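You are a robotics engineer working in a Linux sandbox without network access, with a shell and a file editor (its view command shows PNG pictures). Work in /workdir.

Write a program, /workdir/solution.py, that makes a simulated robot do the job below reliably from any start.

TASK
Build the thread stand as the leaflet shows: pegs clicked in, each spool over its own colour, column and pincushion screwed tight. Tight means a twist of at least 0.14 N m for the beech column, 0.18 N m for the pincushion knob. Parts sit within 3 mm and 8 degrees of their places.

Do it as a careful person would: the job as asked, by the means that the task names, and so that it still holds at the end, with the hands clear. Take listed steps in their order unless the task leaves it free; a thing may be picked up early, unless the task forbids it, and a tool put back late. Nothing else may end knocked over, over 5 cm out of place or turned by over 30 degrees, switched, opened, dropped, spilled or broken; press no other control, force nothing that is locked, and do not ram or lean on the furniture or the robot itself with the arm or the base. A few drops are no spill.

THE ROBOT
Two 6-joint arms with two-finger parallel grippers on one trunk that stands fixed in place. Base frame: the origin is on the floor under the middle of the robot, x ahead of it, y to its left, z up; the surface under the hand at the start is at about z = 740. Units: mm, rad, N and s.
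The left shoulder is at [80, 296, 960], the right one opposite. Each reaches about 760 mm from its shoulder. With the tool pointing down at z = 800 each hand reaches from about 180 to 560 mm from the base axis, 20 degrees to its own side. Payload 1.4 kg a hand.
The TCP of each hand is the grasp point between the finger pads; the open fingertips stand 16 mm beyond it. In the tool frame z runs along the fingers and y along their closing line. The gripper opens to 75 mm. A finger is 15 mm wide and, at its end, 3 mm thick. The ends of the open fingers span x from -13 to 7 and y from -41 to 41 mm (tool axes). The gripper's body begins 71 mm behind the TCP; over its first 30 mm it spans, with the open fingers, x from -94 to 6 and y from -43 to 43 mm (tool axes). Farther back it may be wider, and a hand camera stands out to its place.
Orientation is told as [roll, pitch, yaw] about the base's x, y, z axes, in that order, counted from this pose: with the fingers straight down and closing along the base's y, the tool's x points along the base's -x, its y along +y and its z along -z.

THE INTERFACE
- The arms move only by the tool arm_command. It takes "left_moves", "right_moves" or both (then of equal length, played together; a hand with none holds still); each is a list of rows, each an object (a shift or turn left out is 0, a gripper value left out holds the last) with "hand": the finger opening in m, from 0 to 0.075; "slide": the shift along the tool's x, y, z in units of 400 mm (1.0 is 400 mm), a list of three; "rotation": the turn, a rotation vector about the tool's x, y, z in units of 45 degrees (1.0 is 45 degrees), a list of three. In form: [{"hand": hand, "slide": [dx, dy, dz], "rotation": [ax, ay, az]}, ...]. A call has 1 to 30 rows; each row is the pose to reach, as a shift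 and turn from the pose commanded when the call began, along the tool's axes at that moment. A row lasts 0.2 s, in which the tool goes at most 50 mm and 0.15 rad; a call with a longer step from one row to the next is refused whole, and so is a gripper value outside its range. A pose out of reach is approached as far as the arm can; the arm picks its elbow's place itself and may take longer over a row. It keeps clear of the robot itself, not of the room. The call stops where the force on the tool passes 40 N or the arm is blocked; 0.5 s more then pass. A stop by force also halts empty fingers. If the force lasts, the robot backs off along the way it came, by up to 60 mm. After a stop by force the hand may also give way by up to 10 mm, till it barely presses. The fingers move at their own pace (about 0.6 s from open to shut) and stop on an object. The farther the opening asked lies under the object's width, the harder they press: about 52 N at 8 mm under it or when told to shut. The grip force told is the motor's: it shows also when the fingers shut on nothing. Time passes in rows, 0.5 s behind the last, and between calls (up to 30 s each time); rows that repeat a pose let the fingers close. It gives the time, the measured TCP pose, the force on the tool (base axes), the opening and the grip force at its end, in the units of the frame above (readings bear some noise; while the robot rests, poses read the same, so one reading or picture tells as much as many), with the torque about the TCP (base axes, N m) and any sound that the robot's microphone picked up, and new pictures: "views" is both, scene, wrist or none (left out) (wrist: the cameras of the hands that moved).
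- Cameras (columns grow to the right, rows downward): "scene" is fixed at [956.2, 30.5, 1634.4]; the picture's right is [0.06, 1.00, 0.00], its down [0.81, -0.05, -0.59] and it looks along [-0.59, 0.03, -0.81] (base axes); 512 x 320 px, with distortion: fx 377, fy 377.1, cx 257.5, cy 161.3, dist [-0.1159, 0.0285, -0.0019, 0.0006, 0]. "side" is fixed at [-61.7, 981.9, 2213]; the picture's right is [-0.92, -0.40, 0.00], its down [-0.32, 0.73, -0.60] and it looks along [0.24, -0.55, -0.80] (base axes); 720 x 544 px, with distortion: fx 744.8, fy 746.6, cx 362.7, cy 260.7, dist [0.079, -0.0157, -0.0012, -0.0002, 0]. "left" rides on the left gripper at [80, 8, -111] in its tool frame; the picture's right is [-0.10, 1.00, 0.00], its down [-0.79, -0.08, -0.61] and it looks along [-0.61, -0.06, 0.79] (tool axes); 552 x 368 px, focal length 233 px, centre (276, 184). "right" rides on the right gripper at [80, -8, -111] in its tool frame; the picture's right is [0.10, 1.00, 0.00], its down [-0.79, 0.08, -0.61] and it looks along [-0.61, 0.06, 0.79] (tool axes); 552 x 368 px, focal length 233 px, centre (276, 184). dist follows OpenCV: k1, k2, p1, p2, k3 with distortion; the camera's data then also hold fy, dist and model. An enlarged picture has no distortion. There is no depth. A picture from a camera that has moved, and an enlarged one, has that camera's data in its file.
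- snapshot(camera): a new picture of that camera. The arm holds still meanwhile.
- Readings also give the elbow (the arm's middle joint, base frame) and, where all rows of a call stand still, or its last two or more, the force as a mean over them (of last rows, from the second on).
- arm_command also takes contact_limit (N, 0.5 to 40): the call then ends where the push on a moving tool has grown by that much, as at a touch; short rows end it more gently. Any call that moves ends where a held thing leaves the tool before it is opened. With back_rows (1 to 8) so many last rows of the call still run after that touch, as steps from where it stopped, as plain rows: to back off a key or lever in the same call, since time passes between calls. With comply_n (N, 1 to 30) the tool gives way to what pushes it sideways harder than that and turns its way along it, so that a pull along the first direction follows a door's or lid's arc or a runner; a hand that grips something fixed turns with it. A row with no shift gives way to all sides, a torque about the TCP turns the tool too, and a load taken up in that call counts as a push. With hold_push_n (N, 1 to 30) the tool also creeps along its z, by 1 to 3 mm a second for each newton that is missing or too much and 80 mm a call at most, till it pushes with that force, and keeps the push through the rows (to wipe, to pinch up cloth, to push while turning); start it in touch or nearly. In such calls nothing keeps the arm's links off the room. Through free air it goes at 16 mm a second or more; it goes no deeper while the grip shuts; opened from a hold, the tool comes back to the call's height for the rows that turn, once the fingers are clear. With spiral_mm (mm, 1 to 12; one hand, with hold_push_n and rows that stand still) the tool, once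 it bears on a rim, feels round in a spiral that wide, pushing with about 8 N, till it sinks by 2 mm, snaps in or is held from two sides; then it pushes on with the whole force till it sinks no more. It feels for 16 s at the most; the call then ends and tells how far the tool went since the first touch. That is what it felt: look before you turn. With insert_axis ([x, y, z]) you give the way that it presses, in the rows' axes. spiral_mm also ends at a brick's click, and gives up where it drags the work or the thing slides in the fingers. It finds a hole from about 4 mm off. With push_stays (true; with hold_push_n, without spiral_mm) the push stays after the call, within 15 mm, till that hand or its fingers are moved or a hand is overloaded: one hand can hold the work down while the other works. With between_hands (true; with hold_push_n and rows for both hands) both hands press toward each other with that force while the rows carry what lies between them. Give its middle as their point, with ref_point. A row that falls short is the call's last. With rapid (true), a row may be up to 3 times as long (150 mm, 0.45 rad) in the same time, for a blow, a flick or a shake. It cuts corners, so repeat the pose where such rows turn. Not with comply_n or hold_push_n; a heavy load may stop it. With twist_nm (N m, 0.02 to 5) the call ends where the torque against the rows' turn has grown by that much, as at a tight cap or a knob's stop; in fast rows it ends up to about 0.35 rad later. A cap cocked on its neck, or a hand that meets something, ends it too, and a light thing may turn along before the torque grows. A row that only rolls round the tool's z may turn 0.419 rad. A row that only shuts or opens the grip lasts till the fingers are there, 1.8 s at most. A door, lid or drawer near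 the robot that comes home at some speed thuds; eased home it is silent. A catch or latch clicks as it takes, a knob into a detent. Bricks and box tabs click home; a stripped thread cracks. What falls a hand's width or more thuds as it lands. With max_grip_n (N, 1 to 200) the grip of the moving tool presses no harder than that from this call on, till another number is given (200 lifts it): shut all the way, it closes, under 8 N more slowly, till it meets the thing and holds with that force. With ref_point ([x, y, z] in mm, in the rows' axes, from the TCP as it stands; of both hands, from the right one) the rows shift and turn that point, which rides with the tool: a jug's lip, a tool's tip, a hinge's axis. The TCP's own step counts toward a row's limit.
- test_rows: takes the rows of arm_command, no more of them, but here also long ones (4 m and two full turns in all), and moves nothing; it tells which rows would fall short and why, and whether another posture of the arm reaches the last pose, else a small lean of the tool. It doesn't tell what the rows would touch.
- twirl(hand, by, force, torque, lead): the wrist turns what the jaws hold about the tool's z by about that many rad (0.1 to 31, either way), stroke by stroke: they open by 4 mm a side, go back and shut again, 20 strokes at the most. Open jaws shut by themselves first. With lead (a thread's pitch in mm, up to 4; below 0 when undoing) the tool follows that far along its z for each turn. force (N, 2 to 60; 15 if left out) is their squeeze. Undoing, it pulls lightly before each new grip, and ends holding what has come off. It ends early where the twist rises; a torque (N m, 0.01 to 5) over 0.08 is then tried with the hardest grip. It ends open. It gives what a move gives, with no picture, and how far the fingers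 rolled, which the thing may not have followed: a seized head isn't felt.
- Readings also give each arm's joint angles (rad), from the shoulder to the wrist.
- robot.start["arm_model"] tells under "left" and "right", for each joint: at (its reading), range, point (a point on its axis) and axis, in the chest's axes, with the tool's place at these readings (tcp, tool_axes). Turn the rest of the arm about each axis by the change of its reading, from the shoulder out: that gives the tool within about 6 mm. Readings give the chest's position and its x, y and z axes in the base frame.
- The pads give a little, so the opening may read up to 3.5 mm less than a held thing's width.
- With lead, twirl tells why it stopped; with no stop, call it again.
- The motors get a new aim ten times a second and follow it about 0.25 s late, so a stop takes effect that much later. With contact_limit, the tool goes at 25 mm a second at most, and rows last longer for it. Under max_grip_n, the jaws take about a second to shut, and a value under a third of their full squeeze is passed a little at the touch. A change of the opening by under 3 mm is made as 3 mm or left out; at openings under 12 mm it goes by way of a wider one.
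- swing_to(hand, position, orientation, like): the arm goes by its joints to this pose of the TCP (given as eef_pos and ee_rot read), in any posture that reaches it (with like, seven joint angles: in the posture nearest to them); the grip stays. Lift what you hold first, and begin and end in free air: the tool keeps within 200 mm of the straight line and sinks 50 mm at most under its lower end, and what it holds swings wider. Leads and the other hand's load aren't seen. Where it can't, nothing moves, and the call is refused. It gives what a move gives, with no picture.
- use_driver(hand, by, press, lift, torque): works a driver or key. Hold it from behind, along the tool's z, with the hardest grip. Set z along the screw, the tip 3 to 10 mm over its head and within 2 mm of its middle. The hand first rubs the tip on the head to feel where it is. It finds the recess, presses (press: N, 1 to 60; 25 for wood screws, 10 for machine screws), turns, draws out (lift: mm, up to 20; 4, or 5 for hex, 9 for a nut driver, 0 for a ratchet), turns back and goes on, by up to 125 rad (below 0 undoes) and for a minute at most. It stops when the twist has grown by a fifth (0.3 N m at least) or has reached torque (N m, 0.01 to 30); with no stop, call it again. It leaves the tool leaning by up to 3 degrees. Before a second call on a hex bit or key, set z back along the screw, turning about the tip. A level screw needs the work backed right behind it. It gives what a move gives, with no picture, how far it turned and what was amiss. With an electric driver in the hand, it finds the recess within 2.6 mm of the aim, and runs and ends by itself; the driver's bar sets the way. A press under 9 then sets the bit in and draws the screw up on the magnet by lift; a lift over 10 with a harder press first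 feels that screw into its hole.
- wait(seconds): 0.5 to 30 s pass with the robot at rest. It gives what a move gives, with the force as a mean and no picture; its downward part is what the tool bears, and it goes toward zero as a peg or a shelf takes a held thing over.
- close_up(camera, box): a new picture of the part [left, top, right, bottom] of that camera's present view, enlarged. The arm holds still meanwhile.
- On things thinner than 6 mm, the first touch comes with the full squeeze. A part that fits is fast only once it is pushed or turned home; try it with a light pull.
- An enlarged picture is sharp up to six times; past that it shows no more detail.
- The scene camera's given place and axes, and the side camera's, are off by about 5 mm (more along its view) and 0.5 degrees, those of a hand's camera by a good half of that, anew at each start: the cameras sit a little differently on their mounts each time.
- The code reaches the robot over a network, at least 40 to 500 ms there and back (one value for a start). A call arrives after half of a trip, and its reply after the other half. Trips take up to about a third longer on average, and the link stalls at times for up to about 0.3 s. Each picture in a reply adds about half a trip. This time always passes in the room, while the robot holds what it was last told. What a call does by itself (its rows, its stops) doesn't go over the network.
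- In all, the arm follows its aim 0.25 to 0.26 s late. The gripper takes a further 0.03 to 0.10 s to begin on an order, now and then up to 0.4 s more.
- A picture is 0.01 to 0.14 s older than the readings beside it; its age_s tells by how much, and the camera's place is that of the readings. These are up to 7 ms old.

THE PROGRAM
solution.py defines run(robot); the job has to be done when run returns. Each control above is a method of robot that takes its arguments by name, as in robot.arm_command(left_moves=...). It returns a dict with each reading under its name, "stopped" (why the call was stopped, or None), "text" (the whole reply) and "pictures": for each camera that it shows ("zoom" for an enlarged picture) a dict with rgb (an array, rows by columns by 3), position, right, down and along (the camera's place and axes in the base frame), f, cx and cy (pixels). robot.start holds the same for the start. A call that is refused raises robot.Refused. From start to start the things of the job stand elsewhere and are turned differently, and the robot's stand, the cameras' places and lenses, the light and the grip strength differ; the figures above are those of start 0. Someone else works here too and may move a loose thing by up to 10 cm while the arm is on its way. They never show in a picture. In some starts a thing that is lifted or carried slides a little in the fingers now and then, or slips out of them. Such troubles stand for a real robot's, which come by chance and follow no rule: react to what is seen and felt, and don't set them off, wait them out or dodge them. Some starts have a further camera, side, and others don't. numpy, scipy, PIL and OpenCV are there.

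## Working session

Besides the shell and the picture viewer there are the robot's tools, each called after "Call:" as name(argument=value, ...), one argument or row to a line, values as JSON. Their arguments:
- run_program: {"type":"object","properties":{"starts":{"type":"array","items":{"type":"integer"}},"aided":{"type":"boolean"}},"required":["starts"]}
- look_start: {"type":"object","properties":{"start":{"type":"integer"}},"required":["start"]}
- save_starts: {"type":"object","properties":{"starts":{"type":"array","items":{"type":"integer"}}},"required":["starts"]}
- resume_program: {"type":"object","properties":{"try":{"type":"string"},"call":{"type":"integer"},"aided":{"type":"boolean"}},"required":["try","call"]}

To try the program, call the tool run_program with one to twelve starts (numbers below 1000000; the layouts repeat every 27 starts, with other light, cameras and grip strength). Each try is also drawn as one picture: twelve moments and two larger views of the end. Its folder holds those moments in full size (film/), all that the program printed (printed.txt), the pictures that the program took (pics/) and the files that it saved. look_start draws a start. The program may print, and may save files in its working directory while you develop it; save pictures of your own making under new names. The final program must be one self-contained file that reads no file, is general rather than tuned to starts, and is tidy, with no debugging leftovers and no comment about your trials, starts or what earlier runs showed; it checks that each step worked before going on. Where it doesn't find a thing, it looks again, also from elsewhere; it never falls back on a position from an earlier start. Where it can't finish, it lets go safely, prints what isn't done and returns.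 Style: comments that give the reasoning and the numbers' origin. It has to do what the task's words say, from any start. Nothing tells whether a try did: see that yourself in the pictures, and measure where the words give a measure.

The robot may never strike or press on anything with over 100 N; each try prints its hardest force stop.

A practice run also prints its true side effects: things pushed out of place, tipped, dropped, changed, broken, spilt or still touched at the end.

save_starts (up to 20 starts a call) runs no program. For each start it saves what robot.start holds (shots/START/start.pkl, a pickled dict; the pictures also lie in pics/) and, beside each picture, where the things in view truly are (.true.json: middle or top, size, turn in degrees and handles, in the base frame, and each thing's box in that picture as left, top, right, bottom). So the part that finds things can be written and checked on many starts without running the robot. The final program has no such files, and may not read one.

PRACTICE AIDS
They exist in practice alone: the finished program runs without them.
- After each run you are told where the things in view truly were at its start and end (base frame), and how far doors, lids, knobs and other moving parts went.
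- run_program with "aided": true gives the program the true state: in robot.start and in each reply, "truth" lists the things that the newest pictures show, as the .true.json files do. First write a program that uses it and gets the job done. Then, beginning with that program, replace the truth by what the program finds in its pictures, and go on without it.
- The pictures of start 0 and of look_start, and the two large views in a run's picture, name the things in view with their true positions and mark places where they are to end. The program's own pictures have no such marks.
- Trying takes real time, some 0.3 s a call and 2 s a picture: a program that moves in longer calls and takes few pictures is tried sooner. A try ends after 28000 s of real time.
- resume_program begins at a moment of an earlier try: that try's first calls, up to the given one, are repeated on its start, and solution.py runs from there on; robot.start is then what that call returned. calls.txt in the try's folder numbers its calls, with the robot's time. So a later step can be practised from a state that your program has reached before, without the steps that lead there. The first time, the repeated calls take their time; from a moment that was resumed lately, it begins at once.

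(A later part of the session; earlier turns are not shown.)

```bash
cd /workdir && cat src/p4*.py
```

```text
# ---------------------------------------------------------------------------------------- seeing

class Sighting:
    """A fitted pose with its covariance, and the share of the model's edges that the picture bears out."""

    def __init__(self, pose, covariance, support, coverage):
        self.pose, self.covariance, self.support, self.coverage = pose, covariance, support, coverage
        self.quality = support * min(1.0, coverage / 0.85)


class View:
    """A picture of a hand camera, with the arm's state when it was taken."""

    def __init__(self, arm, rgb, focal, centre):
        self.arm, self.rgb, self.focal, self.centre = arm, rgb, focal, centre
        self.q, self.faces = arm.q, hand_faces(arm.opening)
        self.size = np.array(rgb.shape[1::-1])
        # Edges are weighed against the brightness round them; the 25 keeps the grain in the darks down.
        self.image = cv2.GaussianBlur(rgb.astype(np.float32) + 25, (0, 0), 0.8)
        self.grain = None
        self.refresh()

    @classmethod
    def take(cls, arm, points):
        """An enlarged picture that just holds these points of the room."""
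        local = carry(inv(arm.tool() @ arm.true_lens(arm.errors)), points)
        pixels = np.clip(local[:, :2] / np.maximum(local[:, 2:], 1) * arm.focal + arm.centre, 0, arm.size)
        half = arm.size / 2 * np.clip((np.ptp(pixels, axis=0) / arm.size).max(), 1 / 6, 1)   # sharp up to six times
        middle = np.clip((pixels.min(0) + pixels.max(0)) / 2, half, arm.size - half)
        box = np.round(np.r_[middle - half, middle + half]).astype(int).tolist()
        picture = arm.robot.close_up(camera=arm.side, box=box)["pictures"]["zoom"]
        return cls(arm, np.asarray(picture["rgb"]), picture["f"], np.array([picture["cx"], picture["cy"]]))

    def refresh(self):
        """Places the camera by the calibration as it now stands."""
        self.tool = self.arm.tool(self.q)
        self.camera = self.tool @ self.arm.true_lens(self.arm.errors)
        self.eye = self.camera[:3, 3]

    def reduced(self, point, pixels_per_mm):
        """The same view, no finer than so many pixels to a millimetre at a point."""
        scale = pixels_per_mm * norm(point - self.eye) / self.focal
        if scale > 0.9:
            return self
        view = View.__new__(View)
        view.__dict__.update(self.__dict__, focal=self.focal * scale, centre=self.centre * scale, grain=None)
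        view.image = cv2.GaussianBlur(cv2.resize(self.image, None, fx=scale, fy=scale, interpolation=cv2.INTER_AREA), (0, 0), 0.7)
        view.size = np.array(view.image.shape[1::-1])
        return view

    def project(self, points):
        local = (points - self.eye) @ self.camera[:3, :3]
        return local[..., :2] / np.maximum(local[..., 2:], 1) * self.focal + self.centre - 0.5

    def sample(self, image, pixels, border=cv2.BORDER_REPLICATE):
        flat = pixels.astype(np.float32).reshape(len(pixels), -1, 2)
        return cv2.remap(image, flat, None, cv2.INTER_LINEAR, borderMode=border).reshape(*pixels.shape[:-1], -1)

    def shows(self, points, solids=None):
        """Which points lie in the picture, and neither behind the hand nor behind the cylinders."""
        pixels = self.project(points)
        seen = (pixels > 3).all(1) & (pixels < self.size - 4).all(1)
        to_tool = inv(self.tool)
        seen &= ~behind_hand(carry(to_tool, points), carry(to_tool, self.eye[None])[0], self.faces)
        return seen if solids is None else seen & ~blocked(points, self.eye, solids)

    def hue(self, points, solids):
        """The colour at those of the points that show, as logarithms of red and blue over green; or None."""
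        points = points[self.shows(points, solids)]
        if len(points) < 3:
            return None
        red, green, blue = np.log(self.sample(self.image, self.project(points))).T
        return np.median([red - green, blue - green], axis=1) - self.arm.cast

    def band_hue(self, kind, pose, solids):
        """The colour of a part's thread or velvet."""
        radius, bottom, top = kind.band
        eye = carry(inv(pose), self.eye[None])[0]
        angles, heights = grid(np.arctan2(eye[1], eye[0]) + span(0.75, 0.25), np.linspace(bottom, top, 5)).T
        points = np.c_[radius * np.cos(angles), radius * np.sin(angles), heights]
        return self.hue(carry(pose, points[~blocked(points, eye, kind.shape.solids)]), solids)

    def outline(self, shape, pose, spacing):
        """The edge points of a shape that it doesn't hide itself, in its axes, with their normals in the picture."""
        eye = carry(inv(pose), self.eye[None])[0]
        points, directions = shape.edges(eye, spacing * norm(eye) / self.focal)
        keep = ~blocked(points, eye, shape.solids[["d" not in marks for marks in shape.marks]])
        points, directions = points[keep], directions[keep]
        along = self.project(carry(pose, points + 0.05 * directions)) - self.project(carry(pose, points))
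        return points, along[:, ::-1] * (1, -1) / (norm(along, axis=1)[:, None] + 1e-12)

    def edges_across(self, pixels, normals, reach):
        """The edges that cross each normal within reach pixels: how far out, and how clear (0 to 1)."""
        steps = np.arange(-reach - 2, reach + 3.0)
        lines = pixels[:, None] + steps[:, None] * normals[:, None]
        sideways = (normals[:, ::-1] * (1, -1))[:, None]
        profile = sum(self.sample(self.image, lines + offset * sideways) for offset in (-2, 0, 2)) / 3
        slope = (profile[:, 2:] - profile[:, :-2]) / 2 / profile.mean(1, keepdims=True)
        grey = slope.mean(2)
        # Changes of hue count double: shadows change the brightness alone.
        strength = np.sqrt(grey ** 2 + 4 * ((slope - grey[..., None]) ** 2).mean(2))
        before, peak, after = strength[:, :-2], strength[:, 1:-1], strength[:, 2:]
        offsets = steps[2:-2] + np.clip(0.5 * (before - after) / np.minimum(before - 2 * peak + after, -1e-9), -0.5, 0.5)
        return offsets, ((peak > before) & (peak >= after)) * peak ** 2 / (peak ** 2 + 0.03 ** 2)

    def fit(self, shape, pose, spreads, solids=None, reaches=(6, 3, 3), expected=None):
        """Moves a shape from a first pose onto the picture's edges.

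        spreads (a covariance of shift and turn) says how far it may stray from the expected pose.
        """
        expected = pose if expected is None else expected
        prior = inv(spreads)
        for reach in reaches:
            points, normals = self.outline(shape, pose, 5.0)
            seen = self.shows(carry(pose, points), solids)
            if seen.sum() < 12:
                return Sighting(pose, spreads, 0.0, 0.0)
            points, normals = points[seen], normals[seen]
            pixels = self.project(carry(pose, points))
            offsets, clarity = self.edges_across(pixels, normals, reach)
            rows = np.arange(len(points))
            # Each point follows the clearest edge near it, and "near" narrows from round to round.
            for near in np.geomspace(0.6 * reach, max(0.2 * reach, 0.6), 5):
                places = carry(pose, points)
                errors = offsets - ((self.project(places) - pixels) * normals).sum(1)[:, None]
                weights = clarity * np.exp(-0.5 * (errors / near) ** 2)
                best = weights.argmax(1)
                weights, errors = weights[rows, best], errors[rows, best]
                local = (places - self.eye) @ self.camera[:3, :3]
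                pull = np.c_[normals, -(normals * local[:, :2]).sum(1) / local[:, 2]] * self.focal / local[:, 2:]
                pull = pull @ self.camera[:3, :3].T
                slope = np.c_[pull, np.cross(places - pose[:3, 3], pull)]
                weighted = slope.T * weights / 4                     # neighbouring points err alike
                covariance = inv(weighted @ slope + prior)
                pose = displaced(pose, covariance @ (weighted @ errors - prior @ difference(pose, expected)))
        return Sighting(pose, covariance, weights.mean(), seen.mean())

    def scan(self, shape, pose, offsets, solids=None):
        """How well the picture's edges run along a shape's outline (up to 0.5), for each shift of its pose."""
        if self.grain is None:
            smooth = cv2.GaussianBlur(np.log(self.image), (0, 0), 1.0)
            across, down = (cv2.Sobel(smooth, -1, *order) / 8 for order in ((1, 0), (0, 1)))
            across, down = (2 * slope - slope.mean(2, keepdims=True) for slope in (across, down))
            xx, xy, yy = (across * across).mean(2), (across * down).mean(2), (down * down).mean(2)
            self.grain = cv2.GaussianBlur(np.dstack([xx - yy, 2 * xy]) / (xx + yy + 0.015 ** 2)[..., None], (0, 0), 1.2)
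        points, normals = self.outline(shape, pose, 5.0)
        points = carry(pose, points)
        seen = self.shows(points, solids)
        if seen.sum() <= 0.3 * len(seen):
            return np.zeros(len(offsets))
        pick = np.flatnonzero(seen)[::seen.sum() // 150 + 1]
        doubled = np.c_[normals[pick, 0] ** 2 - normals[pick, 1] ** 2, 2 * normals[pick, 0] * normals[pick, 1]]
        grain = self.sample(self.grain, self.project(points[pick] + offsets[:, None]), cv2.BORDER_CONSTANT)
        return np.einsum("ijk,jk->i", grain, doubled) / len(pick) / 2


def spread(shift_mm, turn_rad):
    """A covariance of shift and turn from spreads, given for all three axes alike or for each."""
    return np.diag(np.r_[np.broadcast_to(shift_mm, 3), np.broadcast_to(turn_rad, 3)] ** 2.0)


def peaks(scores, places, apart, count):
    """The indices of the best scores whose places lie apart."""
    scores, best = scores.copy(), []
    while len(best) < count and scores.max() > 0:
        best.append(scores.argmax())
        scores[norm(places - places[best[-1]], axis=1) < apart] = 0
    return best


def search(view, shape, starts, offsets, spreads, solids, expected=None, tries=3):
    """The best fit of a shape among the start poses shifted by the offsets.

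    The spreads count from the expected pose or, if there is none, from each pose that is tried.
    """
    # Finer than 4.5 pixels to a millimetre, a picture only adds the facets and the grain of things.
    coarse, middling, fine = (view.reduced(starts[0][:3, 3], pixels)
                              for pixels in (sharpness(shape), 1.6 * sharpness(shape), 4.5))
    scores = np.concatenate([coarse.scan(shape, start, offsets, solids) for start in starts])
    poses = (shift(offsets) @ np.array(starts)[:, None]).reshape(-1, 4, 4)
    landmarks = carry(poses, np.array([[0, 0, 0], [0, 0, shape.top]])).reshape(-1, 6)
    anchors = poses if expected is None else [expected] * len(poses)
    best, expected = Sighting(starts[0], spreads, 0.0, 0.0), anchors[0]
    for index in peaks(scores, landmarks, 5 / sharpness(shape), tries):
        rough = coarse.fit(shape, poses[index], spreads, solids, (6, 4), anchors[index])
        sighting = middling.fit(shape, rough.pose, spreads, solids, (4, 3), anchors[index])
        if sighting.support > best.support:
            best, expected = sighting, anchors[index]
    # A flange has two edges a millimetre apart, and the fit may have settled on the wrong one.
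    starts = shift(np.outer((0, -0.8, 0.8), view.camera[:3, 1])) @ best.pose
    return max((fine.fit(shape, start, spreads, solids, (5, 3, 3), expected) for start in starts),
               key=lambda sighting: sighting.support)


def sharpness(shape):
    """Pixels to a millimetre for a search: enough for the outline, too few for the thread's texture."""
    return float(np.clip(40 / shape.radius, 0.7, 2.0))


def sweep(view, kind, attitudes, solids, count):
    """The best sightings of a kind of thing, in any of these attitudes, anywhere on the table in a view."""
    shape, step = kind.shape, 2.5 / sharpness(kind.shape)
    # The outline is worked out once for each tile of 40 mm, and shifted about within it.
    cells = round(40 / step)
    offsets = grid(*[(np.arange(cells) - (cells - 1) / 2) * step] * 2, [0])
    tiles = grid(*(np.arange(low, high, cells * step) for low, high in WORK_AREA), [kind.foot if tilt_of(attitudes[0]) < 0.1 else TRAY - 1])
    pixels = view.project(tiles + shape.top / 2 * Z)
    tiles = tiles[(pixels > -20).all(1) & (pixels < view.size + 20).all(1) & (gap(tiles[:, None], solids) > -25)]
    if not len(tiles):
        return []
    coarse = view.reduced(tiles.mean(0), sharpness(shape))
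    starts = (shift(tiles)[:, None] @ attitudes).reshape(-1, 4, 4)
    scores = np.concatenate([coarse.scan(shape, start, offsets, solids) for start in starts])
    middles = (carry(starts, np.array([[0, 0, shape.top / 2]])) + offsets).reshape(-1, 3)
    scores[gap(middles[:, None] * (1, 1, 0) + (TRAY + 8) * Z, solids) < 0.7 * min(shape.radius, shape.top)] = 0
    sightings = []
    for index in peaks(scores, middles, 8, count):
        start = shift(offsets[index % len(offsets)]) @ starts[index // len(offsets)]
        spreads = spread((10, 10, 3), (0.03, 0.03, 0.3) if tilt_of(start) < 0.1 else 0.2)
        rough = coarse.fit(shape, start, spreads, solids, (5, 3))
        sightings.append(view.fit(shape, rough.pose, spreads, solids, (4, 3), start))
    return sightings
```

```bash
cd /workdir && cat src/p5*.py
```

```text
# ---------------------------------------------------------------------------------------- the work place

class Bench:
    """The two arms and what is known to stand before them."""

    CHEST = 130.0          # the robot's own front reaches this far ahead
    SIGHT = np.array([-np.sin(0.3), 0, np.cos(0.3)])   # the middle of the camera's sector that the fingers leave free
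    # The share of a model's edges that a picture has to bear out. Things that are there reach 0.45 to 0.8.
    CREDIBLE = 0.4

    def __init__(self, robot):
        self.Refused = robot.Refused
        self.surveyed = self.clear = False
        self.calibration = Calibration()
        self.arms = [Arm(robot, side, self.calibration) for side in ("left", "right")]
        self.base = Thing(BASE, shift([430, 0, BASE.foot]))      # until it is found: in the middle of the arms' reach
        self.things = [self.base]
        self.discs = None                                        # the colours under the sockets
        self.working = None                                      # the arm that has the space
        self.vacant = []                                         # flat places that parts have been taken from
        self.leaflet = np.inf                                    # how far ahead the leaflet may begin
        # The hands travel above this: at first above the tallest part, the column.
        self.floor = TRAY + COLUMN.shape.top

    def solids(self, *without):
        return np.vstack([np.zeros((0, 5))] + [thing.solids() for thing in self.things if thing not in without])

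    @property
    def stand(self):
        """The base and all that has been mounted on it."""
        return [thing for thing in self.things if thing.mounted or thing is self.base]

    @property
    def top(self):
        """How high the stand reaches as it now is."""
        return max(thing.solids()[:, 4].max() for thing in self.stand)

    @property
    def free_arms(self):
        return [arm for arm in self.arms if not arm.held]

    # ---- moving about

    def clearance(self, tools, points, solids, floor=TRAY):
        """How near points that ride with the tool come to anything, for each of the tool's poses."""
        cloud = carry(tools, points)
        # The fingertips have to go down to the table; the rest stays above the trays' rims.
        floor = floor + np.interp(points[:, 2], (-10, 10), (8, -15))
        room = np.minimum((cloud[..., 2] - floor).min(-1), (cloud[..., 0] - self.CHEST).min(-1))
        low, high = cloud.reshape(-1, 3).min(0) - 30, cloud.reshape(-1, 3).max(0) + 30
        near = ((solids[:, :2] + solids[:, 2:3] > low[:2]) & (solids[:, :2] - solids[:, 2:3] < high[:2])).all(1)
        near &= (solids[:, 4] > low[2]) & (solids[:, 4] > solids[:, 3])
        return np.minimum(room, gap(cloud, solids[near]))

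    def overhang(self, tools):
        """How far the hand reaches into the leaflet's space at each pose. The leaflet leans back by 30 degrees."""
        corners = carry(tools, np.vstack([grid(*limits) for limits in BOXES]))
        return np.maximum(corners[..., 0] - 0.5 * (corners[..., 2] - TABLE) - self.leaflet, 0).max(-1)

    @staticmethod
    def bulk(arm, opening):
        """Points all over a hand and what it holds, in the tool's axes."""
        points = hand_points(opening)
        return np.vstack([points, carry(arm.held.own, arm.held.kind.shape.rims())]) if arm.held else points

    def park(self, arm):
        self.travel(arm, shift([270, 470 * arm.sign, 980]) @ hand_turn(0.7 * arm.sign, 0))

    def use(self, arm):
        """Gives the space to this arm: the other one goes out to its own side."""
        if self.working is not arm:
            self.park(self.arms[arm is self.arms[0]])
            self.working = arm

    def travel(self, arm, pose, opening=None):
        """Takes the tool up, across and down to a pose, high enough to pass everything by 25 mm."""
        points, solids = self.bulk(arm, max(arm.opening, opening or 0)), self.solids(arm.held)
        ends = unfold(np.array([arm.q, arm.joints(pose)]))
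        heights = np.array([arm.tool()[2, 3], pose[2, 3]])
        ways = []
        for rise in (0, 15, 30, 50, 75, 100, 135, 170):
            tops = ends + np.outer(heights.max() + rise - heights, np.eye(6)[2])
            way = np.vstack([np.linspace(ends[0], tops[0], 8), np.linspace(*tops, 24), np.linspace(tops[1], ends[1], 8)])
            way = np.clip(fold(way, least_bend=0.15), LOWEST + 0.05, HIGHEST - 0.05)
            ways.append((self.clearance(arm.tool(way[8:-8]), points, solids, self.floor).min(), way))
            if ways[-1][0] >= 25:
                break
        way = max(ways, key=lambda one: one[0])[1]
        steps = difference(chain(way[1:]), chain(way[:-1]))
        length = np.r_[0, np.cumsum(np.maximum(norm(steps[:, :3], axis=1), 320 * norm(steps[:, 3:], axis=1)) + 1e-6)]
        marks = length[-1] * ease(int(length[-1] / 26) + 4)
        arm.glide(np.array([np.interp(marks, length, angles) for angles in way.T]).T, opening)

    def viewpoint(self, arm, target, distance, yaw=0.0, lean=0.2):
        """The pose nearest to the wished one from which the hand camera has the target in free sight.

        yaw counts from the line between the arm's shoulder and the target.
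        """
        options = grid(span(2.1, 0.15), np.arange(-0.5, 0.75, 0.1), distance * np.array([0.85, 1, 1.2, 1.45]))
        outward = target - arm.mount[:3, 3]
        turns = hand_turn(np.arctan2(outward[1], outward[0]) + options[:, 0], options[:, 1])
        tools = shift(target) @ turns @ shift(-np.outer(options[:, 2], self.SIGHT) - arm.lens[:3, 3])
        cost = abs(options[:, 0] - yaw) + 2 * abs(options[:, 1] - lean) + 3 * abs(np.log(options[:, 2] / distance))
        cost[arm.margin(tools) < 0.05] = np.inf
        points, solids = self.bulk(arm, arm.WIDEST), self.solids(arm.held)
        for index in np.argsort(cost)[:np.isfinite(cost).sum()]:
            if self.clearance(tools[index], points, solids, self.floor) > 25:
                return tools[index]
        raise Setback(f"the {arm.side} hand can't get a view of {np.round(target)}")

    def face(self, arm, target, distance, yaw=0.0, lean=0.2):
        """Takes a hand's camera to where it sees a target."""
        self.use(arm)
        self.travel(arm, self.viewpoint(arm, target, distance, yaw, lean), None if arm.held else arm.WIDEST)

    def nearest_arm(self, place):
        return min(self.arms, key=lambda arm: norm(place - arm.mount[:3, 3]) - 60 * (arm is self.working))

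    # ---- looking at a thing

    def look(self, arm, thing, around):
        """A picture that holds a thing and so many millimetres round it."""
        shape = thing.kind.shape
        ring = circle(shape.radius + around, 8)
        ends = (shape.solids[:, 3].min() - (0 if thing.upright else around), shape.top + (0 if thing.upright else around))
        return View.take(arm, carry(thing.pose, np.vstack([np.c_[ring, np.full(8, z)] for z in ends])))

    def credible(self, view, kind, sighting):
        """Whether a sighting is good enough to act on. Bobbins and pincushion also have to be pink or red."""
        if sighting.support < self.CREDIBLE or sighting.coverage < (0.08 if kind is BASE else 0.25):
            return False
        return kind not in (BOBBIN, CUSHION) or reddish(view.band_hue(kind, sighting.pose, None))

    def sight_fingers(self, arm):
        """Ties the camera to the open fingertips; its place on the hand is given only to about 3 mm."""
        view = View.take(arm, carry(arm.pose, grid([0], (-55, 55), (25, -15))))
        view.faces = []
        offsets = grid(span(7, 1.25), span(7, 1.25), span(12, 3)) @ view.camera[:3, :3].T
        sighting = search(view, Fingertips(arm.opening), [view.tool], offsets, spread(5, 0.005), None)
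        shown = carry(inv(view.camera) @ sighting.pose, pad(0)[None])
        note("   fingers", arm.side, "%.2f" % sighting.support, carry(inv(view.tool) @ sighting.pose, pad(0)[None]) - pad(0))  #dev
        if sighting.support > 0.6:
            self.calibration.update(arm.slots, lambda errors: (carry(arm.true_lens(errors), shown) - pad(0))[:, 0],
                                    0.4 ** 2 * np.eye(3))

    def sight_base(self, view, radius):
        """Looks for the base, with all that has been mounted on it, within a radius of where it was.

        A narrow search leaves it turned as it was: often little more than its round rim is in the picture.
        """
        shape, pose = Shape.of(self.stand, self.base.pose), self.base.pose
        step, tilt = 2.5 / sharpness(shape), min(radius / 1000, 0.06)
        return search(view, shape, pose @ about(Z, span(min(radius / 250, np.pi / 5), 0.16)),
                      grid(span(radius, step), span(radius, step), span(radius / 10, 4 * step)),
                      spread((radius / 2, radius / 2, radius / 4), (tilt, tilt, radius / 400)), self.solids(*self.stand), pose)

    def spot_base(self, arm, radius):
        """Measures the base from where the hand is. Returns False if it isn't where it was."""
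        view = self.look(arm, self.base, radius)
        sighting = self.sight_base(view, radius)
        seen(view, "base", self.base, sighting)  #dev
        return self.credible(view, BASE, sighting) and self.learn(view, self.base, sighting)

    def spot(self, arm, thing, radius):
        """Measures a loose part from where the hand is. Returns False if it isn't where it was."""
        view, shape = self.look(arm, thing, radius + 4), thing.kind.shape
        step = 2.5 / sharpness(shape)
        spreads = spread((20, 20, 5), (0.03, 0.03, 0.2) if thing.upright else 0.15)
        starts = thing.pose @ about(Z, span(0.3, 0.15) if thing.kind.sides else np.zeros(1))
        sighting = search(view, shape, starts, grid(span(radius, step), span(radius, step), [0]), spreads, self.solids(thing))
        seen(view, "spot", thing, sighting)  #dev
        return self.credible(view, thing.kind, sighting) and self.learn(view, thing, sighting)

    def inspect(self, arm, part, high=0.0):
        """Measures a mounted part. It has a millimetre of play on its pin, and may stand up to high mm too high.

        Returns how far it stands above its seat, or None if it doesn't show there.
        """
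        view, kind = self.look(arm, part, 6 + high / 2), part.kind
        home = part.host.pose @ part.home @ about(Z, yaw_of(part.own))
        play = np.array([1, 1, 0.7, 0.02, 0.02, 1]) * (0.3 if kind.twist else 1)
        starts = home @ about(Z, span(np.pi / kind.sides, 0.1) if kind.sides else np.zeros(1))
        sighting = search(view, kind.shape, starts, grid(span(3, 1), span(3, 1), np.arange(0, high + 1, 1.5)),
                          spread(play[:3] + high * Z, play[3:]), self.solids(part), home)
        seen(view, "inspect", part, sighting)  #dev
        if sighting.support < self.CREDIBLE - 0.07 or sighting.coverage < 0.15 or norm((sighting.pose - home)[:2, 3]) > 4:
            return None
        excess = (sighting.pose - home)[2, 3]
        if not kind.twist:
            # What a picture leaves in doubt lies along the line of sight; there the seat's height settles it.
            ray = carry(sighting.pose, kind.shape.top / 2 * Z[None])[0] - view.eye
            part.pose = shift(-ray * excess / ray[2] * (excess < HOME)) @ sighting.pose
        return excess

    def gauge(self, arm):
        """Measures how the part sits in the fingers.

        It can slide along its axis and swing about the closing line. A shift across the pads would look
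        much like both together, so that is taken as it was when the part was picked. For the same reason
        a new pose has to fit clearly better than the old one.
        """
        part, shape = arm.held, arm.held.kind.shape
        view = self.look(arm, part, 12)
        pose, pivot = part.pose, carry(view.tool, pad(0)[None])[0]
        along, closing = pose[:3, 2], view.tool[:3, 1]
        across, lever = np.cross(closing, along), pose[:3, 3] - pivot
        modes = np.array([np.r_[0.3 * across, 0, 0, 0], np.r_[0.3 * closing, 0, 0, 0], np.r_[2 * along, 0, 0, 0],
                          np.r_[0, 0, 0, 0.1 * along], 0.02 * np.r_[np.cross(closing, lever), closing],
                          0.002 * np.r_[np.cross(across, lever), across]])
        old = best = view.reduced(pivot, 4.5).fit(shape, pose, spread(0.01, 0.0001), None, (3,))
        for slides, swings, gain in ((span(3, 1), span(0.05, 0.0125), 0.04), (span(18, 1.5), span(0.6, 0.05), 0.2)):
            if best.support + gain < 0.72:
                starts = shift(pivot) @ about(closing, swings)[:, None] @ shift(np.outer(slides, along) - pivot) @ pose
                sighting = search(view, shape, starts.reshape(-1, 4, 4), np.zeros((1, 3)), modes.T @ modes, None)
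                if sighting.support > best.support + gain and sighting.coverage > 0.7 * old.coverage:
                    best = sighting
        seen(view, "held", part, best)  #dev
        if best.support < 0.25:
            raise Setback(f"the {part} doesn't show in the fingers")
        part.pose = best.pose

    def learn(self, view, thing, sighting):
        """Takes a thing's pose from a sighting; one that stands upright also corrects the calibration."""
        if tilt_of(sighting.pose) > 0.1 and thing is not self.base:
            thing.pose, thing.slots = sighting.pose if thing.kind.sides else unspun(sighting.pose), None
            return True
        arm, calibration = view.arm, self.calibration
        relative = inv(view.camera) @ sighting.pose
        # The distance comes from the size in the picture, and the models' radii are good to about 0.1 mm.
        ray = sighting.pose[:3, 3] - view.eye
        noise = 4 * sighting.covariance + spread(0.0, 0.3 / thing.kind.shape.radius)
        noise[:3, :3] += np.outer(ray, ray) * (0.12 / thing.kind.shape.radius + 0.001) ** 2

        def misfit(unknowns):
            errors, place = unknowns[:, :-4], unknowns[:, -4:]
            pose = arm.true_tool(errors, view.q) @ arm.true_lens(errors) @ relative
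            return difference(pose, shift(place[:, :3]) @ about(Z, place[:, 3]))

        def update():
            return calibration.update(np.r_[arm.slots, thing.slots], misfit, noise + calibration.UNEXPLAINED)

        if thing.slots is None or not update():
            note("      new slots", thing, thing.slots is None)  #dev
            # A new thing, or one that has been moved: only its height is known. Loose parts stand on
            # the table or a tray, 4 mm apart.
            thing.slots = calibration.enrol([*sighting.pose[:2, 3], thing.kind.foot, yaw_of(sighting.pose)],
                                            [100, 100, 0.3 if thing.kind in (BASE, PEG) else 4, 1])
            if not update():
                note("      REJECTED", thing)  #dev
                thing.slots = None
                if thing is self.base:
                    return False
        for other in self.things:
            if other.slots is not None:
                other.pose = shift(calibration.state[other.slots[:3]]) @ about(Z, calibration.state[other.slots[3]])
        # The next move starts from this very posture, so this sighting counts for more than the filter's
        # mean. The filter only lends it the height and the knowledge that the thing stands level.
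        view.refresh()
        pose = view.camera @ relative
        if thing.slots is not None:
            level = shift([*pose[:2, 3], thing.place[2]]) @ about(Z, yaw_of(pose))
            doubt = np.diag([1.0 + calibration.covariance[thing.slots[2], thing.slots[2]], 0.003 ** 2, 0.003 ** 2])
            pose = displaced(pose, noise[:, 2:5] @ np.linalg.solve(noise[2:5, 2:5] + doubt, difference(level, pose)[2:5]))
        thing.pose = shift(pose[:3, 3]) @ about(Z, yaw_of(pose))
        return True


def reddish(hue):
    """Wood, trays and steel lie below 0 in the sum of both hues, whatever the light; pink thread above 0.25."""
    return hue is None or hue.sum() > 0.13
```

```bash
cd /workdir && cat src/p6*.py src/p7*.py
```

```text
# ---------------------------------------------------------------------------------------- finding things

def disc_hues(bench, view):
    """The colours round the five sockets of the base; None where one is hidden."""
    pose, stand = bench.base.pose, bench.stand
    eye, solids = carry(inv(pose), view.eye[None])[0], Shape.of(stand, pose).solids
    rings = np.c_[circle(18.5, 24), np.zeros(24)] + SOCKETS[:, None]
    return [view.hue(carry(pose, ring[~blocked(ring, eye, solids)]), bench.solids(*stand)) for ring in rings]


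def orient(bench, view, sighting):
    """The base looks alike from five sides, but for its colours: turns a sighting to match them, if they show."""
    bench.base.pose = sighting.pose
    hues = disc_hues(bench, view)
    if bench.discs is None:
        if any(hue is None for hue in hues):
            return False
        distances = norm(np.array(hues)[:, None] - np.array(list(HUES.values())), axis=2)
        bench.discs = [list(HUES)[index] for index in linear_sum_assignment(distances ** 2)[1]]
    poses, mismatches = sighting.pose @ about(Z, np.arange(5) * 2 * np.pi / 5), []
    for bench.base.pose in poses:
        errors = [norm(hue - HUES[name]) for hue, name in zip(disc_hues(bench, view), bench.discs) if hue is not None]
        mismatches.append(np.mean(errors) if len(errors) > 1 else np.inf)
    note("   orient", np.round(100 * np.array(mismatches)))  #dev
    bench.base.pose = sighting.pose = poses[np.argmin(mismatches)]
    return np.isfinite(min(mismatches))


def find_base(bench, arm):
    """Searches the base round where it was."""
    base, last, floor = bench.base, bench.base.pose, bench.floor
    bench.floor = max(floor, bench.top + 15)                  # the stand may be anywhere
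    try:
        for aside, yaw in ((0, 0), (0, 0.8), (200, 0), (-200, 0), (0, -0.8)):
            base.pose = shift(aside * Y) @ last
            bench.face(arm, base.place, 400, yaw, 0.3)
            view = bench.look(arm, base, 150)
            sighting = bench.sight_base(view, 150)
            seen(view, "find", base, sighting)  #dev
            if bench.credible(view, BASE, sighting) and orient(bench, view, sighting) and bench.learn(view, base, sighting):
                last = base.pose
                return
        raise Missing("the base can't be found")
    finally:
        base.pose, bench.floor = last, floor


def calibrate(bench, arm):
    """Shows an arm's camera the base from four very different postures, which brings out the arm's errors."""
    find_base(bench, arm)
    for distance, yaw, lean in ((290, -1.1, 0), (290, 1.1, 0), (300, 0, 0.55)):
        bench.face(arm, bench.base.place, distance, yaw, lean)
        bench.sight_fingers(arm)
        if not bench.spot_base(arm, 40):
            find_base(bench, arm)
    hues = disc_hues(bench, bench.look(arm, bench.base, 0))
    # Yellow is left out: how much blue it shows depends on the exposure.
    casts = [hue - HUES[name] for hue, name in zip(hues, bench.discs) if hue is not None and name != "yellow"]
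    arm.cast = arm.cast + np.median(casts or [(0, 0)], axis=0)


def overview(bench, arm, x, y, yaw=0.0):
    """A picture of the table 150 mm round a place."""
    target = np.array([x, y, TRAY])
    bench.face(arm, target, 360, yaw, 0.25)
    view = View.take(arm, np.c_[circle(150, 8), np.zeros(8)] + target)
    seen(view, "survey")  #dev
    return view


def overviews(bench, arm, yaw=0.0):
    """Overlapping pictures of all that an arm can reach on its half of the table."""
    for x, y in ((430, 90), (590, 90), (590, 290), (590, 490), (430, 490), (430, 290), (280, 90), (280, 290), (280, 490)):
        try:
            yield overview(bench, arm, x, y * arm.sign, yaw)
        except Setback as setback:
            print(setback)


def candidates(bench, views, kinds, tilts):
    """What may be loose parts of these kinds in the views, the likeliest first."""
    found, solids = [], bench.solids()
    for view in views:
        view.refresh()
        for kind in kinds:
            for sighting in sweep(view, kind, kind.attitudes(tilts), solids, kind.count + 2):
                hue = view.band_hue(kind, sighting.pose, solids) if kind.band else None
                if sighting.quality > 0.3 and (kind is SPOOL or reddish(hue)):
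                    found.append((sighting.quality, Thing(kind, sighting.pose, colour_of(kind, hue))))
    return [thing for _, thing in sorted(found, key=lambda one: -one[0])]


def colour_of(kind, hue):
    return min(HUES, key=lambda name: norm(hue - HUES[name])) if kind is SPOOL and hue is not None else None


def welcome(bench, thing):
    """Whether a part that has been sighted is one of those still missing, in a place that is free."""
    alike = [other for other in bench.things if other.kind is thing.kind and other.colour == thing.colour]
    missing = len(alike) < (bool(thing.colour) if thing.kind is SPOOL else thing.kind.count)
    axis = carry(thing.pose, np.outer((0.2, 0.5, 0.8), thing.kind.shape.top * Z))
    return missing and gap(axis, bench.solids()) > min(0.7 * thing.kind.shape.radius, 0.4 * thing.kind.width)


def survey(bench):
    """Calibrates both arms and notes all parts that stand upright. Each is looked at closely before it is taken."""
    views = []
    for arm in bench.arms[::-1]:
        calibrate(bench, arm)
        views.extend(overviews(bench, arm))
    for thing in candidates(bench, views, PARTS, [0.0]):
        thing.pose = shift(thing.place) @ about(Z, yaw_of(thing.pose))
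        if welcome(bench, thing):
            bench.things.append(thing)
            note("found", thing, thing.place, truth_of(bench, thing))  #dev
    for kind in PARTS:
        while sum(thing.kind is kind for thing in bench.things) < kind.count and gather(bench, views, kind, None):
            pass
    bench.leaflet = bench.base.place[0] + 190    # it stands a hand's width or more behind the base
    bench.floor = TRAY + 30                      # above the trays' rims and whatever else may lie about
    bench.surveyed = True


def confirm(bench, thing):
    """Takes a close look at a likely part, in whatever way it may stand, lean or lie."""
    kind, arm = thing.kind, bench.nearest_arm(thing.place)
    for yaw, lean in ((0.0, 0.1), (0.9, 0.4)):
        middle = thing.middle
        try:
            bench.face(arm, middle, 220 + kind.shape.top / 2, yaw, lean)
        except Setback:
            continue
        view = View.take(arm, middle + (max(kind.shape.radius, kind.shape.top / 2) + 16) * grid(*[(-1, 1)] * 3))
        starts = shift([*middle[:2], TRAY - 1]) @ kind.attitudes([0.0, 0.4, 0.8, np.pi / 2])
        sighting = search(view, kind.shape, [thing.pose, *starts], grid(span(12, 1.5), span(12, 1.5), [0]),
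                          spread((10, 10, 6), 0.2), bench.solids(), tries=8)
        seen(view, "confirm", thing, sighting)  #dev
        if sighting.support > bench.CREDIBLE + 0.05 and bench.credible(view, kind, sighting):
            thing.colour = colour_of(kind, view.band_hue(kind, sighting.pose, bench.solids()) if kind.band else None)
            return bench.learn(view, thing, sighting)
    return False


def gather(bench, views, kind, colour):
    """Takes a close look at what may be a missing part in the views. Tells whether the wanted one is found."""
    tried = []
    for thing in candidates(bench, views, [kind], [0.0, np.pi / 2] + [0.6] * (kind is BOBBIN)):
        if len(tried) < 3 and welcome(bench, thing) and all(norm(thing.middle - place) > 15 for place in tried):
            tried.append(thing.middle)
            if confirm(bench, thing) and welcome(bench, thing):
                bench.things.append(thing)
                note("hunted", thing, thing.place, np.degrees(tilt_of(thing.pose)), truth_of(bench, thing))  #dev
                if thing.colour == colour:
                    return True
    return False


def hunt(bench, kind, colour, near=None):
    """Searches for a missing part: round a place if one is given, then everywhere, then from other sides."""
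    def rounds():
        if near is not None:
            for yaw in (0.0, 1.0):
                yield [overview(bench, bench.nearest_arm(near), *near[:2], yaw)]
        for yaw in (0.0, 0.9):
            for arm in sorted(bench.arms, key=lambda arm: arm is not bench.working):
                yield list(overviews(bench, arm, yaw))

    if not any(gather(bench, views, kind, colour) for views in rounds()):
        raise Missing(f"no {Thing(kind, None, colour)} can be found")


# ---------------------------------------------------------------------------------------- choosing grips

YAWS = np.radians(np.arange(0, 360, 10))
LEANS = np.radians(np.arange(-70, 71, 10))
PICK_PLAY, RELEASE_PLAY = 16.0, 10.0      # the fingers open this much wider than the part


class Seat:
    """Where a part is to go: a place on the base, or on the part of another seat."""

    def __init__(self, kind, under, place, colour=None):
        self.kind, self.under, self.own, self.colour = kind, under, shift(place), colour
        self.part, self.done = None, False       # a part that is on it may still have to be pressed or screwed

    def __str__(self):
        return str(Thing(self.kind, None, self.colour))

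    @property
    def host(self):
        return self.under.part if isinstance(self.under, Seat) else self.under

    @property
    def pose(self):
        return self.host.pose @ self.own

    def takes(self, thing):
        return thing.kind is self.kind and thing.colour == self.colour and not thing.mounted


class Hold:
    """A way to hold a thing: with which arm, how the thing then sits in the tool's axes, and at what cost."""

    def __init__(self, cost, thing, arm, lean, grasp):
        self.cost, self.thing, self.arm, self.lean, self.grasp = cost, thing, arm, lean, grasp


def pad(lean):
    """The point of the pads that goes onto a part's axis, set so that a leaning axis stays between them."""
    return np.array([4 * np.sin(lean) - 0.7, 0.0, 11.0])


def grips(kind, lean, yaws=YAWS):
    """The tool's poses round a part, in the part's axes."""
    return shift(kind.hold * Z) @ hand_turn(yaws, lean) @ shift(-pad(lean))


def flip(kind):
    return shift(kind.shape.top * Z) @ about(X, np.pi)


def lean_cost(lean):
    """A leaning hand needs more room, sees less and aims worse."""
    return (lean / 0.5) ** 2


def rate(bench, arm, tools, opening, solids, watch):
    """The cost of working at each of these poses; infinite where the arm can't or the hand doesn't fit.

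    Costs of up to about 4 each are laid on little room, on a blocked view of the points to watch, on
    joints near their limits, and on coming near the leaflet.
    """
    cost = np.full(len(tools), np.inf)
    margin = arm.margin(tools)
    able = margin > 0
    if able.any():
        tools, q = tools[able], arm.joints(tools[able])
        room = bench.clearance(tools, hand_points(opening), solids)
        hidden = np.array([blocked(watch, eye, solids).mean() for eye in (tools @ arm.lens)[:, :3, 3]])
        cost[able] = (np.where(room > 2, 4 * np.maximum(1 - room / 14, 0) ** 2, np.inf) + 2 * hidden
                      + 2 * np.maximum(1 - margin[able] / 0.3, 0) ** 2 + 0.1 * q[:, ROLL] ** 2
                      + bench.overhang(tools) / 30)
    return cost


def rate_picks(bench, arm, thing, lean):
    """The grips on a loose thing at one lean, as the tool's poses in the thing's axes, and their costs."""
    kind, own = thing.kind, grips(thing.kind, lean)
    if kind.reversible and not thing.upright:
        own = np.concatenate([own, flip(kind) @ own])
    tools, rims = thing.pose @ own, carry(thing.pose, kind.shape.rims())
    cost = rate(bench, arm, tools, kind.width + PICK_PLAY, bench.solids(thing), rims[::4])
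    able = np.flatnonzero(np.isfinite(cost))
    if len(able):
        points = hand_points(kind.width + 8)
        fits = gap(carry(own[able], points), kind.shape.solids) > 1.5
        fits &= carry(tools[able], points)[..., 2].min(1) > rims[:, 2].min() - 1
        cost[able[~fits]] = np.inf
    for closing in thing.failed:
        cost += 3 * (tools[:, :3, 1] @ closing) ** 8
    return own, cost


def rate_places(bench, arm, kind, grasp, pose):
    """The tool's poses that set a part, held as grasp says, on a seat at this pose, and their costs."""
    tools = pose @ about(Z, YAWS) @ inv(grasp)
    watch = carry(pose, np.c_[circle(kind.shape.radius + 3, 8), np.full(8, kind.lead + 1)])
    cost = rate(bench, arm, shift(kind.drop * Z) @ tools, kind.width + RELEASE_PLAY, bench.solids(arm.held), watch)
    margin = arm.margin(shift((kind.lead + 10) * Z) @ tools)
    return tools, np.where(margin > 0, cost + 2 * np.maximum(1 - margin / 0.3, 0) ** 2, np.inf)


def rate_rests(bench, arm, kind, grasp, place):
    """The tool's poses that set a part down at a place, and their costs.

    It may be let go tilted by up to 0.6 of its tipping angle; it then drops onto its foot by itself.
    """
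    radius = kind.shape.solids[0, 2]
    tilts = span(0.6 * np.arctan(2 * radius / kind.shape.top) - 0.08, 0.16)
    axis = grasp[1, :3]                                           # the closing line, in the part's axes
    poses = shift(place + np.outer(radius * abs(np.sin(tilts)) + 1, Z))[:, None] @ about(Z, YAWS) @ about(axis, tilts)[:, None]
    tools = (poses @ inv(grasp)).reshape(-1, 4, 4)
    cost = rate(bench, arm, tools, kind.width + RELEASE_PLAY, bench.solids(arm.held), place[None] + 5 * Z)
    return tools, cost + np.repeat(4 * abs(tilts), len(YAWS))


def holds(bench, things):
    """All ways to hold one of these things, the cheapest first."""
    found = [Hold(0.0, thing, thing.host, None, thing.own) for thing in things if thing.host]
    for thing in () if found else things:
        for arm in bench.free_arms:
            for lean in LEANS:
                own, cost = rate_picks(bench, arm, thing, lean)
                if np.isfinite(cost.min()):
                    cost += lean_cost(lean) + 0.3 * (arm is not bench.working)
                    found.append(Hold(cost.min(), thing, arm, lean, upended(thing.kind, inv(own[cost.argmin()]))))
    return sorted(found, key=lambda hold: hold.cost)


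def upended(kind, grasp):
    """A part that is alike at both ends has its foot at the end that points away from the hand."""
    return grasp @ flip(kind) if kind.reversible and grasp[2, 2] > 0 else grasp


def cheapest(options, rating):
    """The least sum of a hold's cost and of the costs that rating gives for it, and that hold."""
    best = (np.inf, None)
    for hold in options:
        if hold.cost < best[0]:
            best = min(best, (hold.cost + rating(hold)[1].min(), hold), key=lambda one: one[0])
    return best


def transfers(bench, seats, options):
    """For each seat that can be filled: the least cost, the hold for it and the seat; the cheapest first."""
    found = [(*cheapest([hold for hold in options if seat.takes(hold.thing)],
                        lambda hold: rate_places(bench, hold.arm, seat.kind, hold.grasp, seat.pose)), seat)
             for seat in seats]
    return sorted((one for one in found if one[1]), key=lambda one: one[0])


def best_stroke(bench, part):
    """How to turn a mounted part clockwise: the arm, the lean, and the hand's first and last yaw."""
    kind, best = part.kind, (np.inf, None)
    for arm in bench.free_arms:
        for lean in sorted(LEANS, key=abs):
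            if lean_cost(lean) > best[0]:
                break
            tools = shift(part.place) @ grips(kind, lean)
            able = rate(bench, arm, tools, kind.width + RELEASE_PLAY, bench.solids(part), part.place[None] + 200 * Z) < 5
            # A step from one yaw to the next is no step if the roll joint would have to go right round.
            roll = arm.joints(tools)[:, ROLL]
            steps = able & np.roll(able, 1) & (abs(roll - np.roll(roll, 1)) < 1)
            runs = [np.cumprod(np.roll(steps, -first - 1)[::-1]).sum() for first in range(len(YAWS))]
            first, angle = YAWS[np.argmax(runs)], min(max(runs) * YAWS[1], 3.0)
            spare = (max(runs) * YAWS[1] - angle) / 2
            if angle:
                cost = 4 / angle + lean_cost(lean) + 0.3 * (arm is not bench.working)
                best = min(best, (cost, (arm, lean, first - spare, first - spare - angle)), key=lambda one: one[0])
    if best[1] is None:
        raise Setback(f"no hand can turn the {part}")
    return best[1]
```

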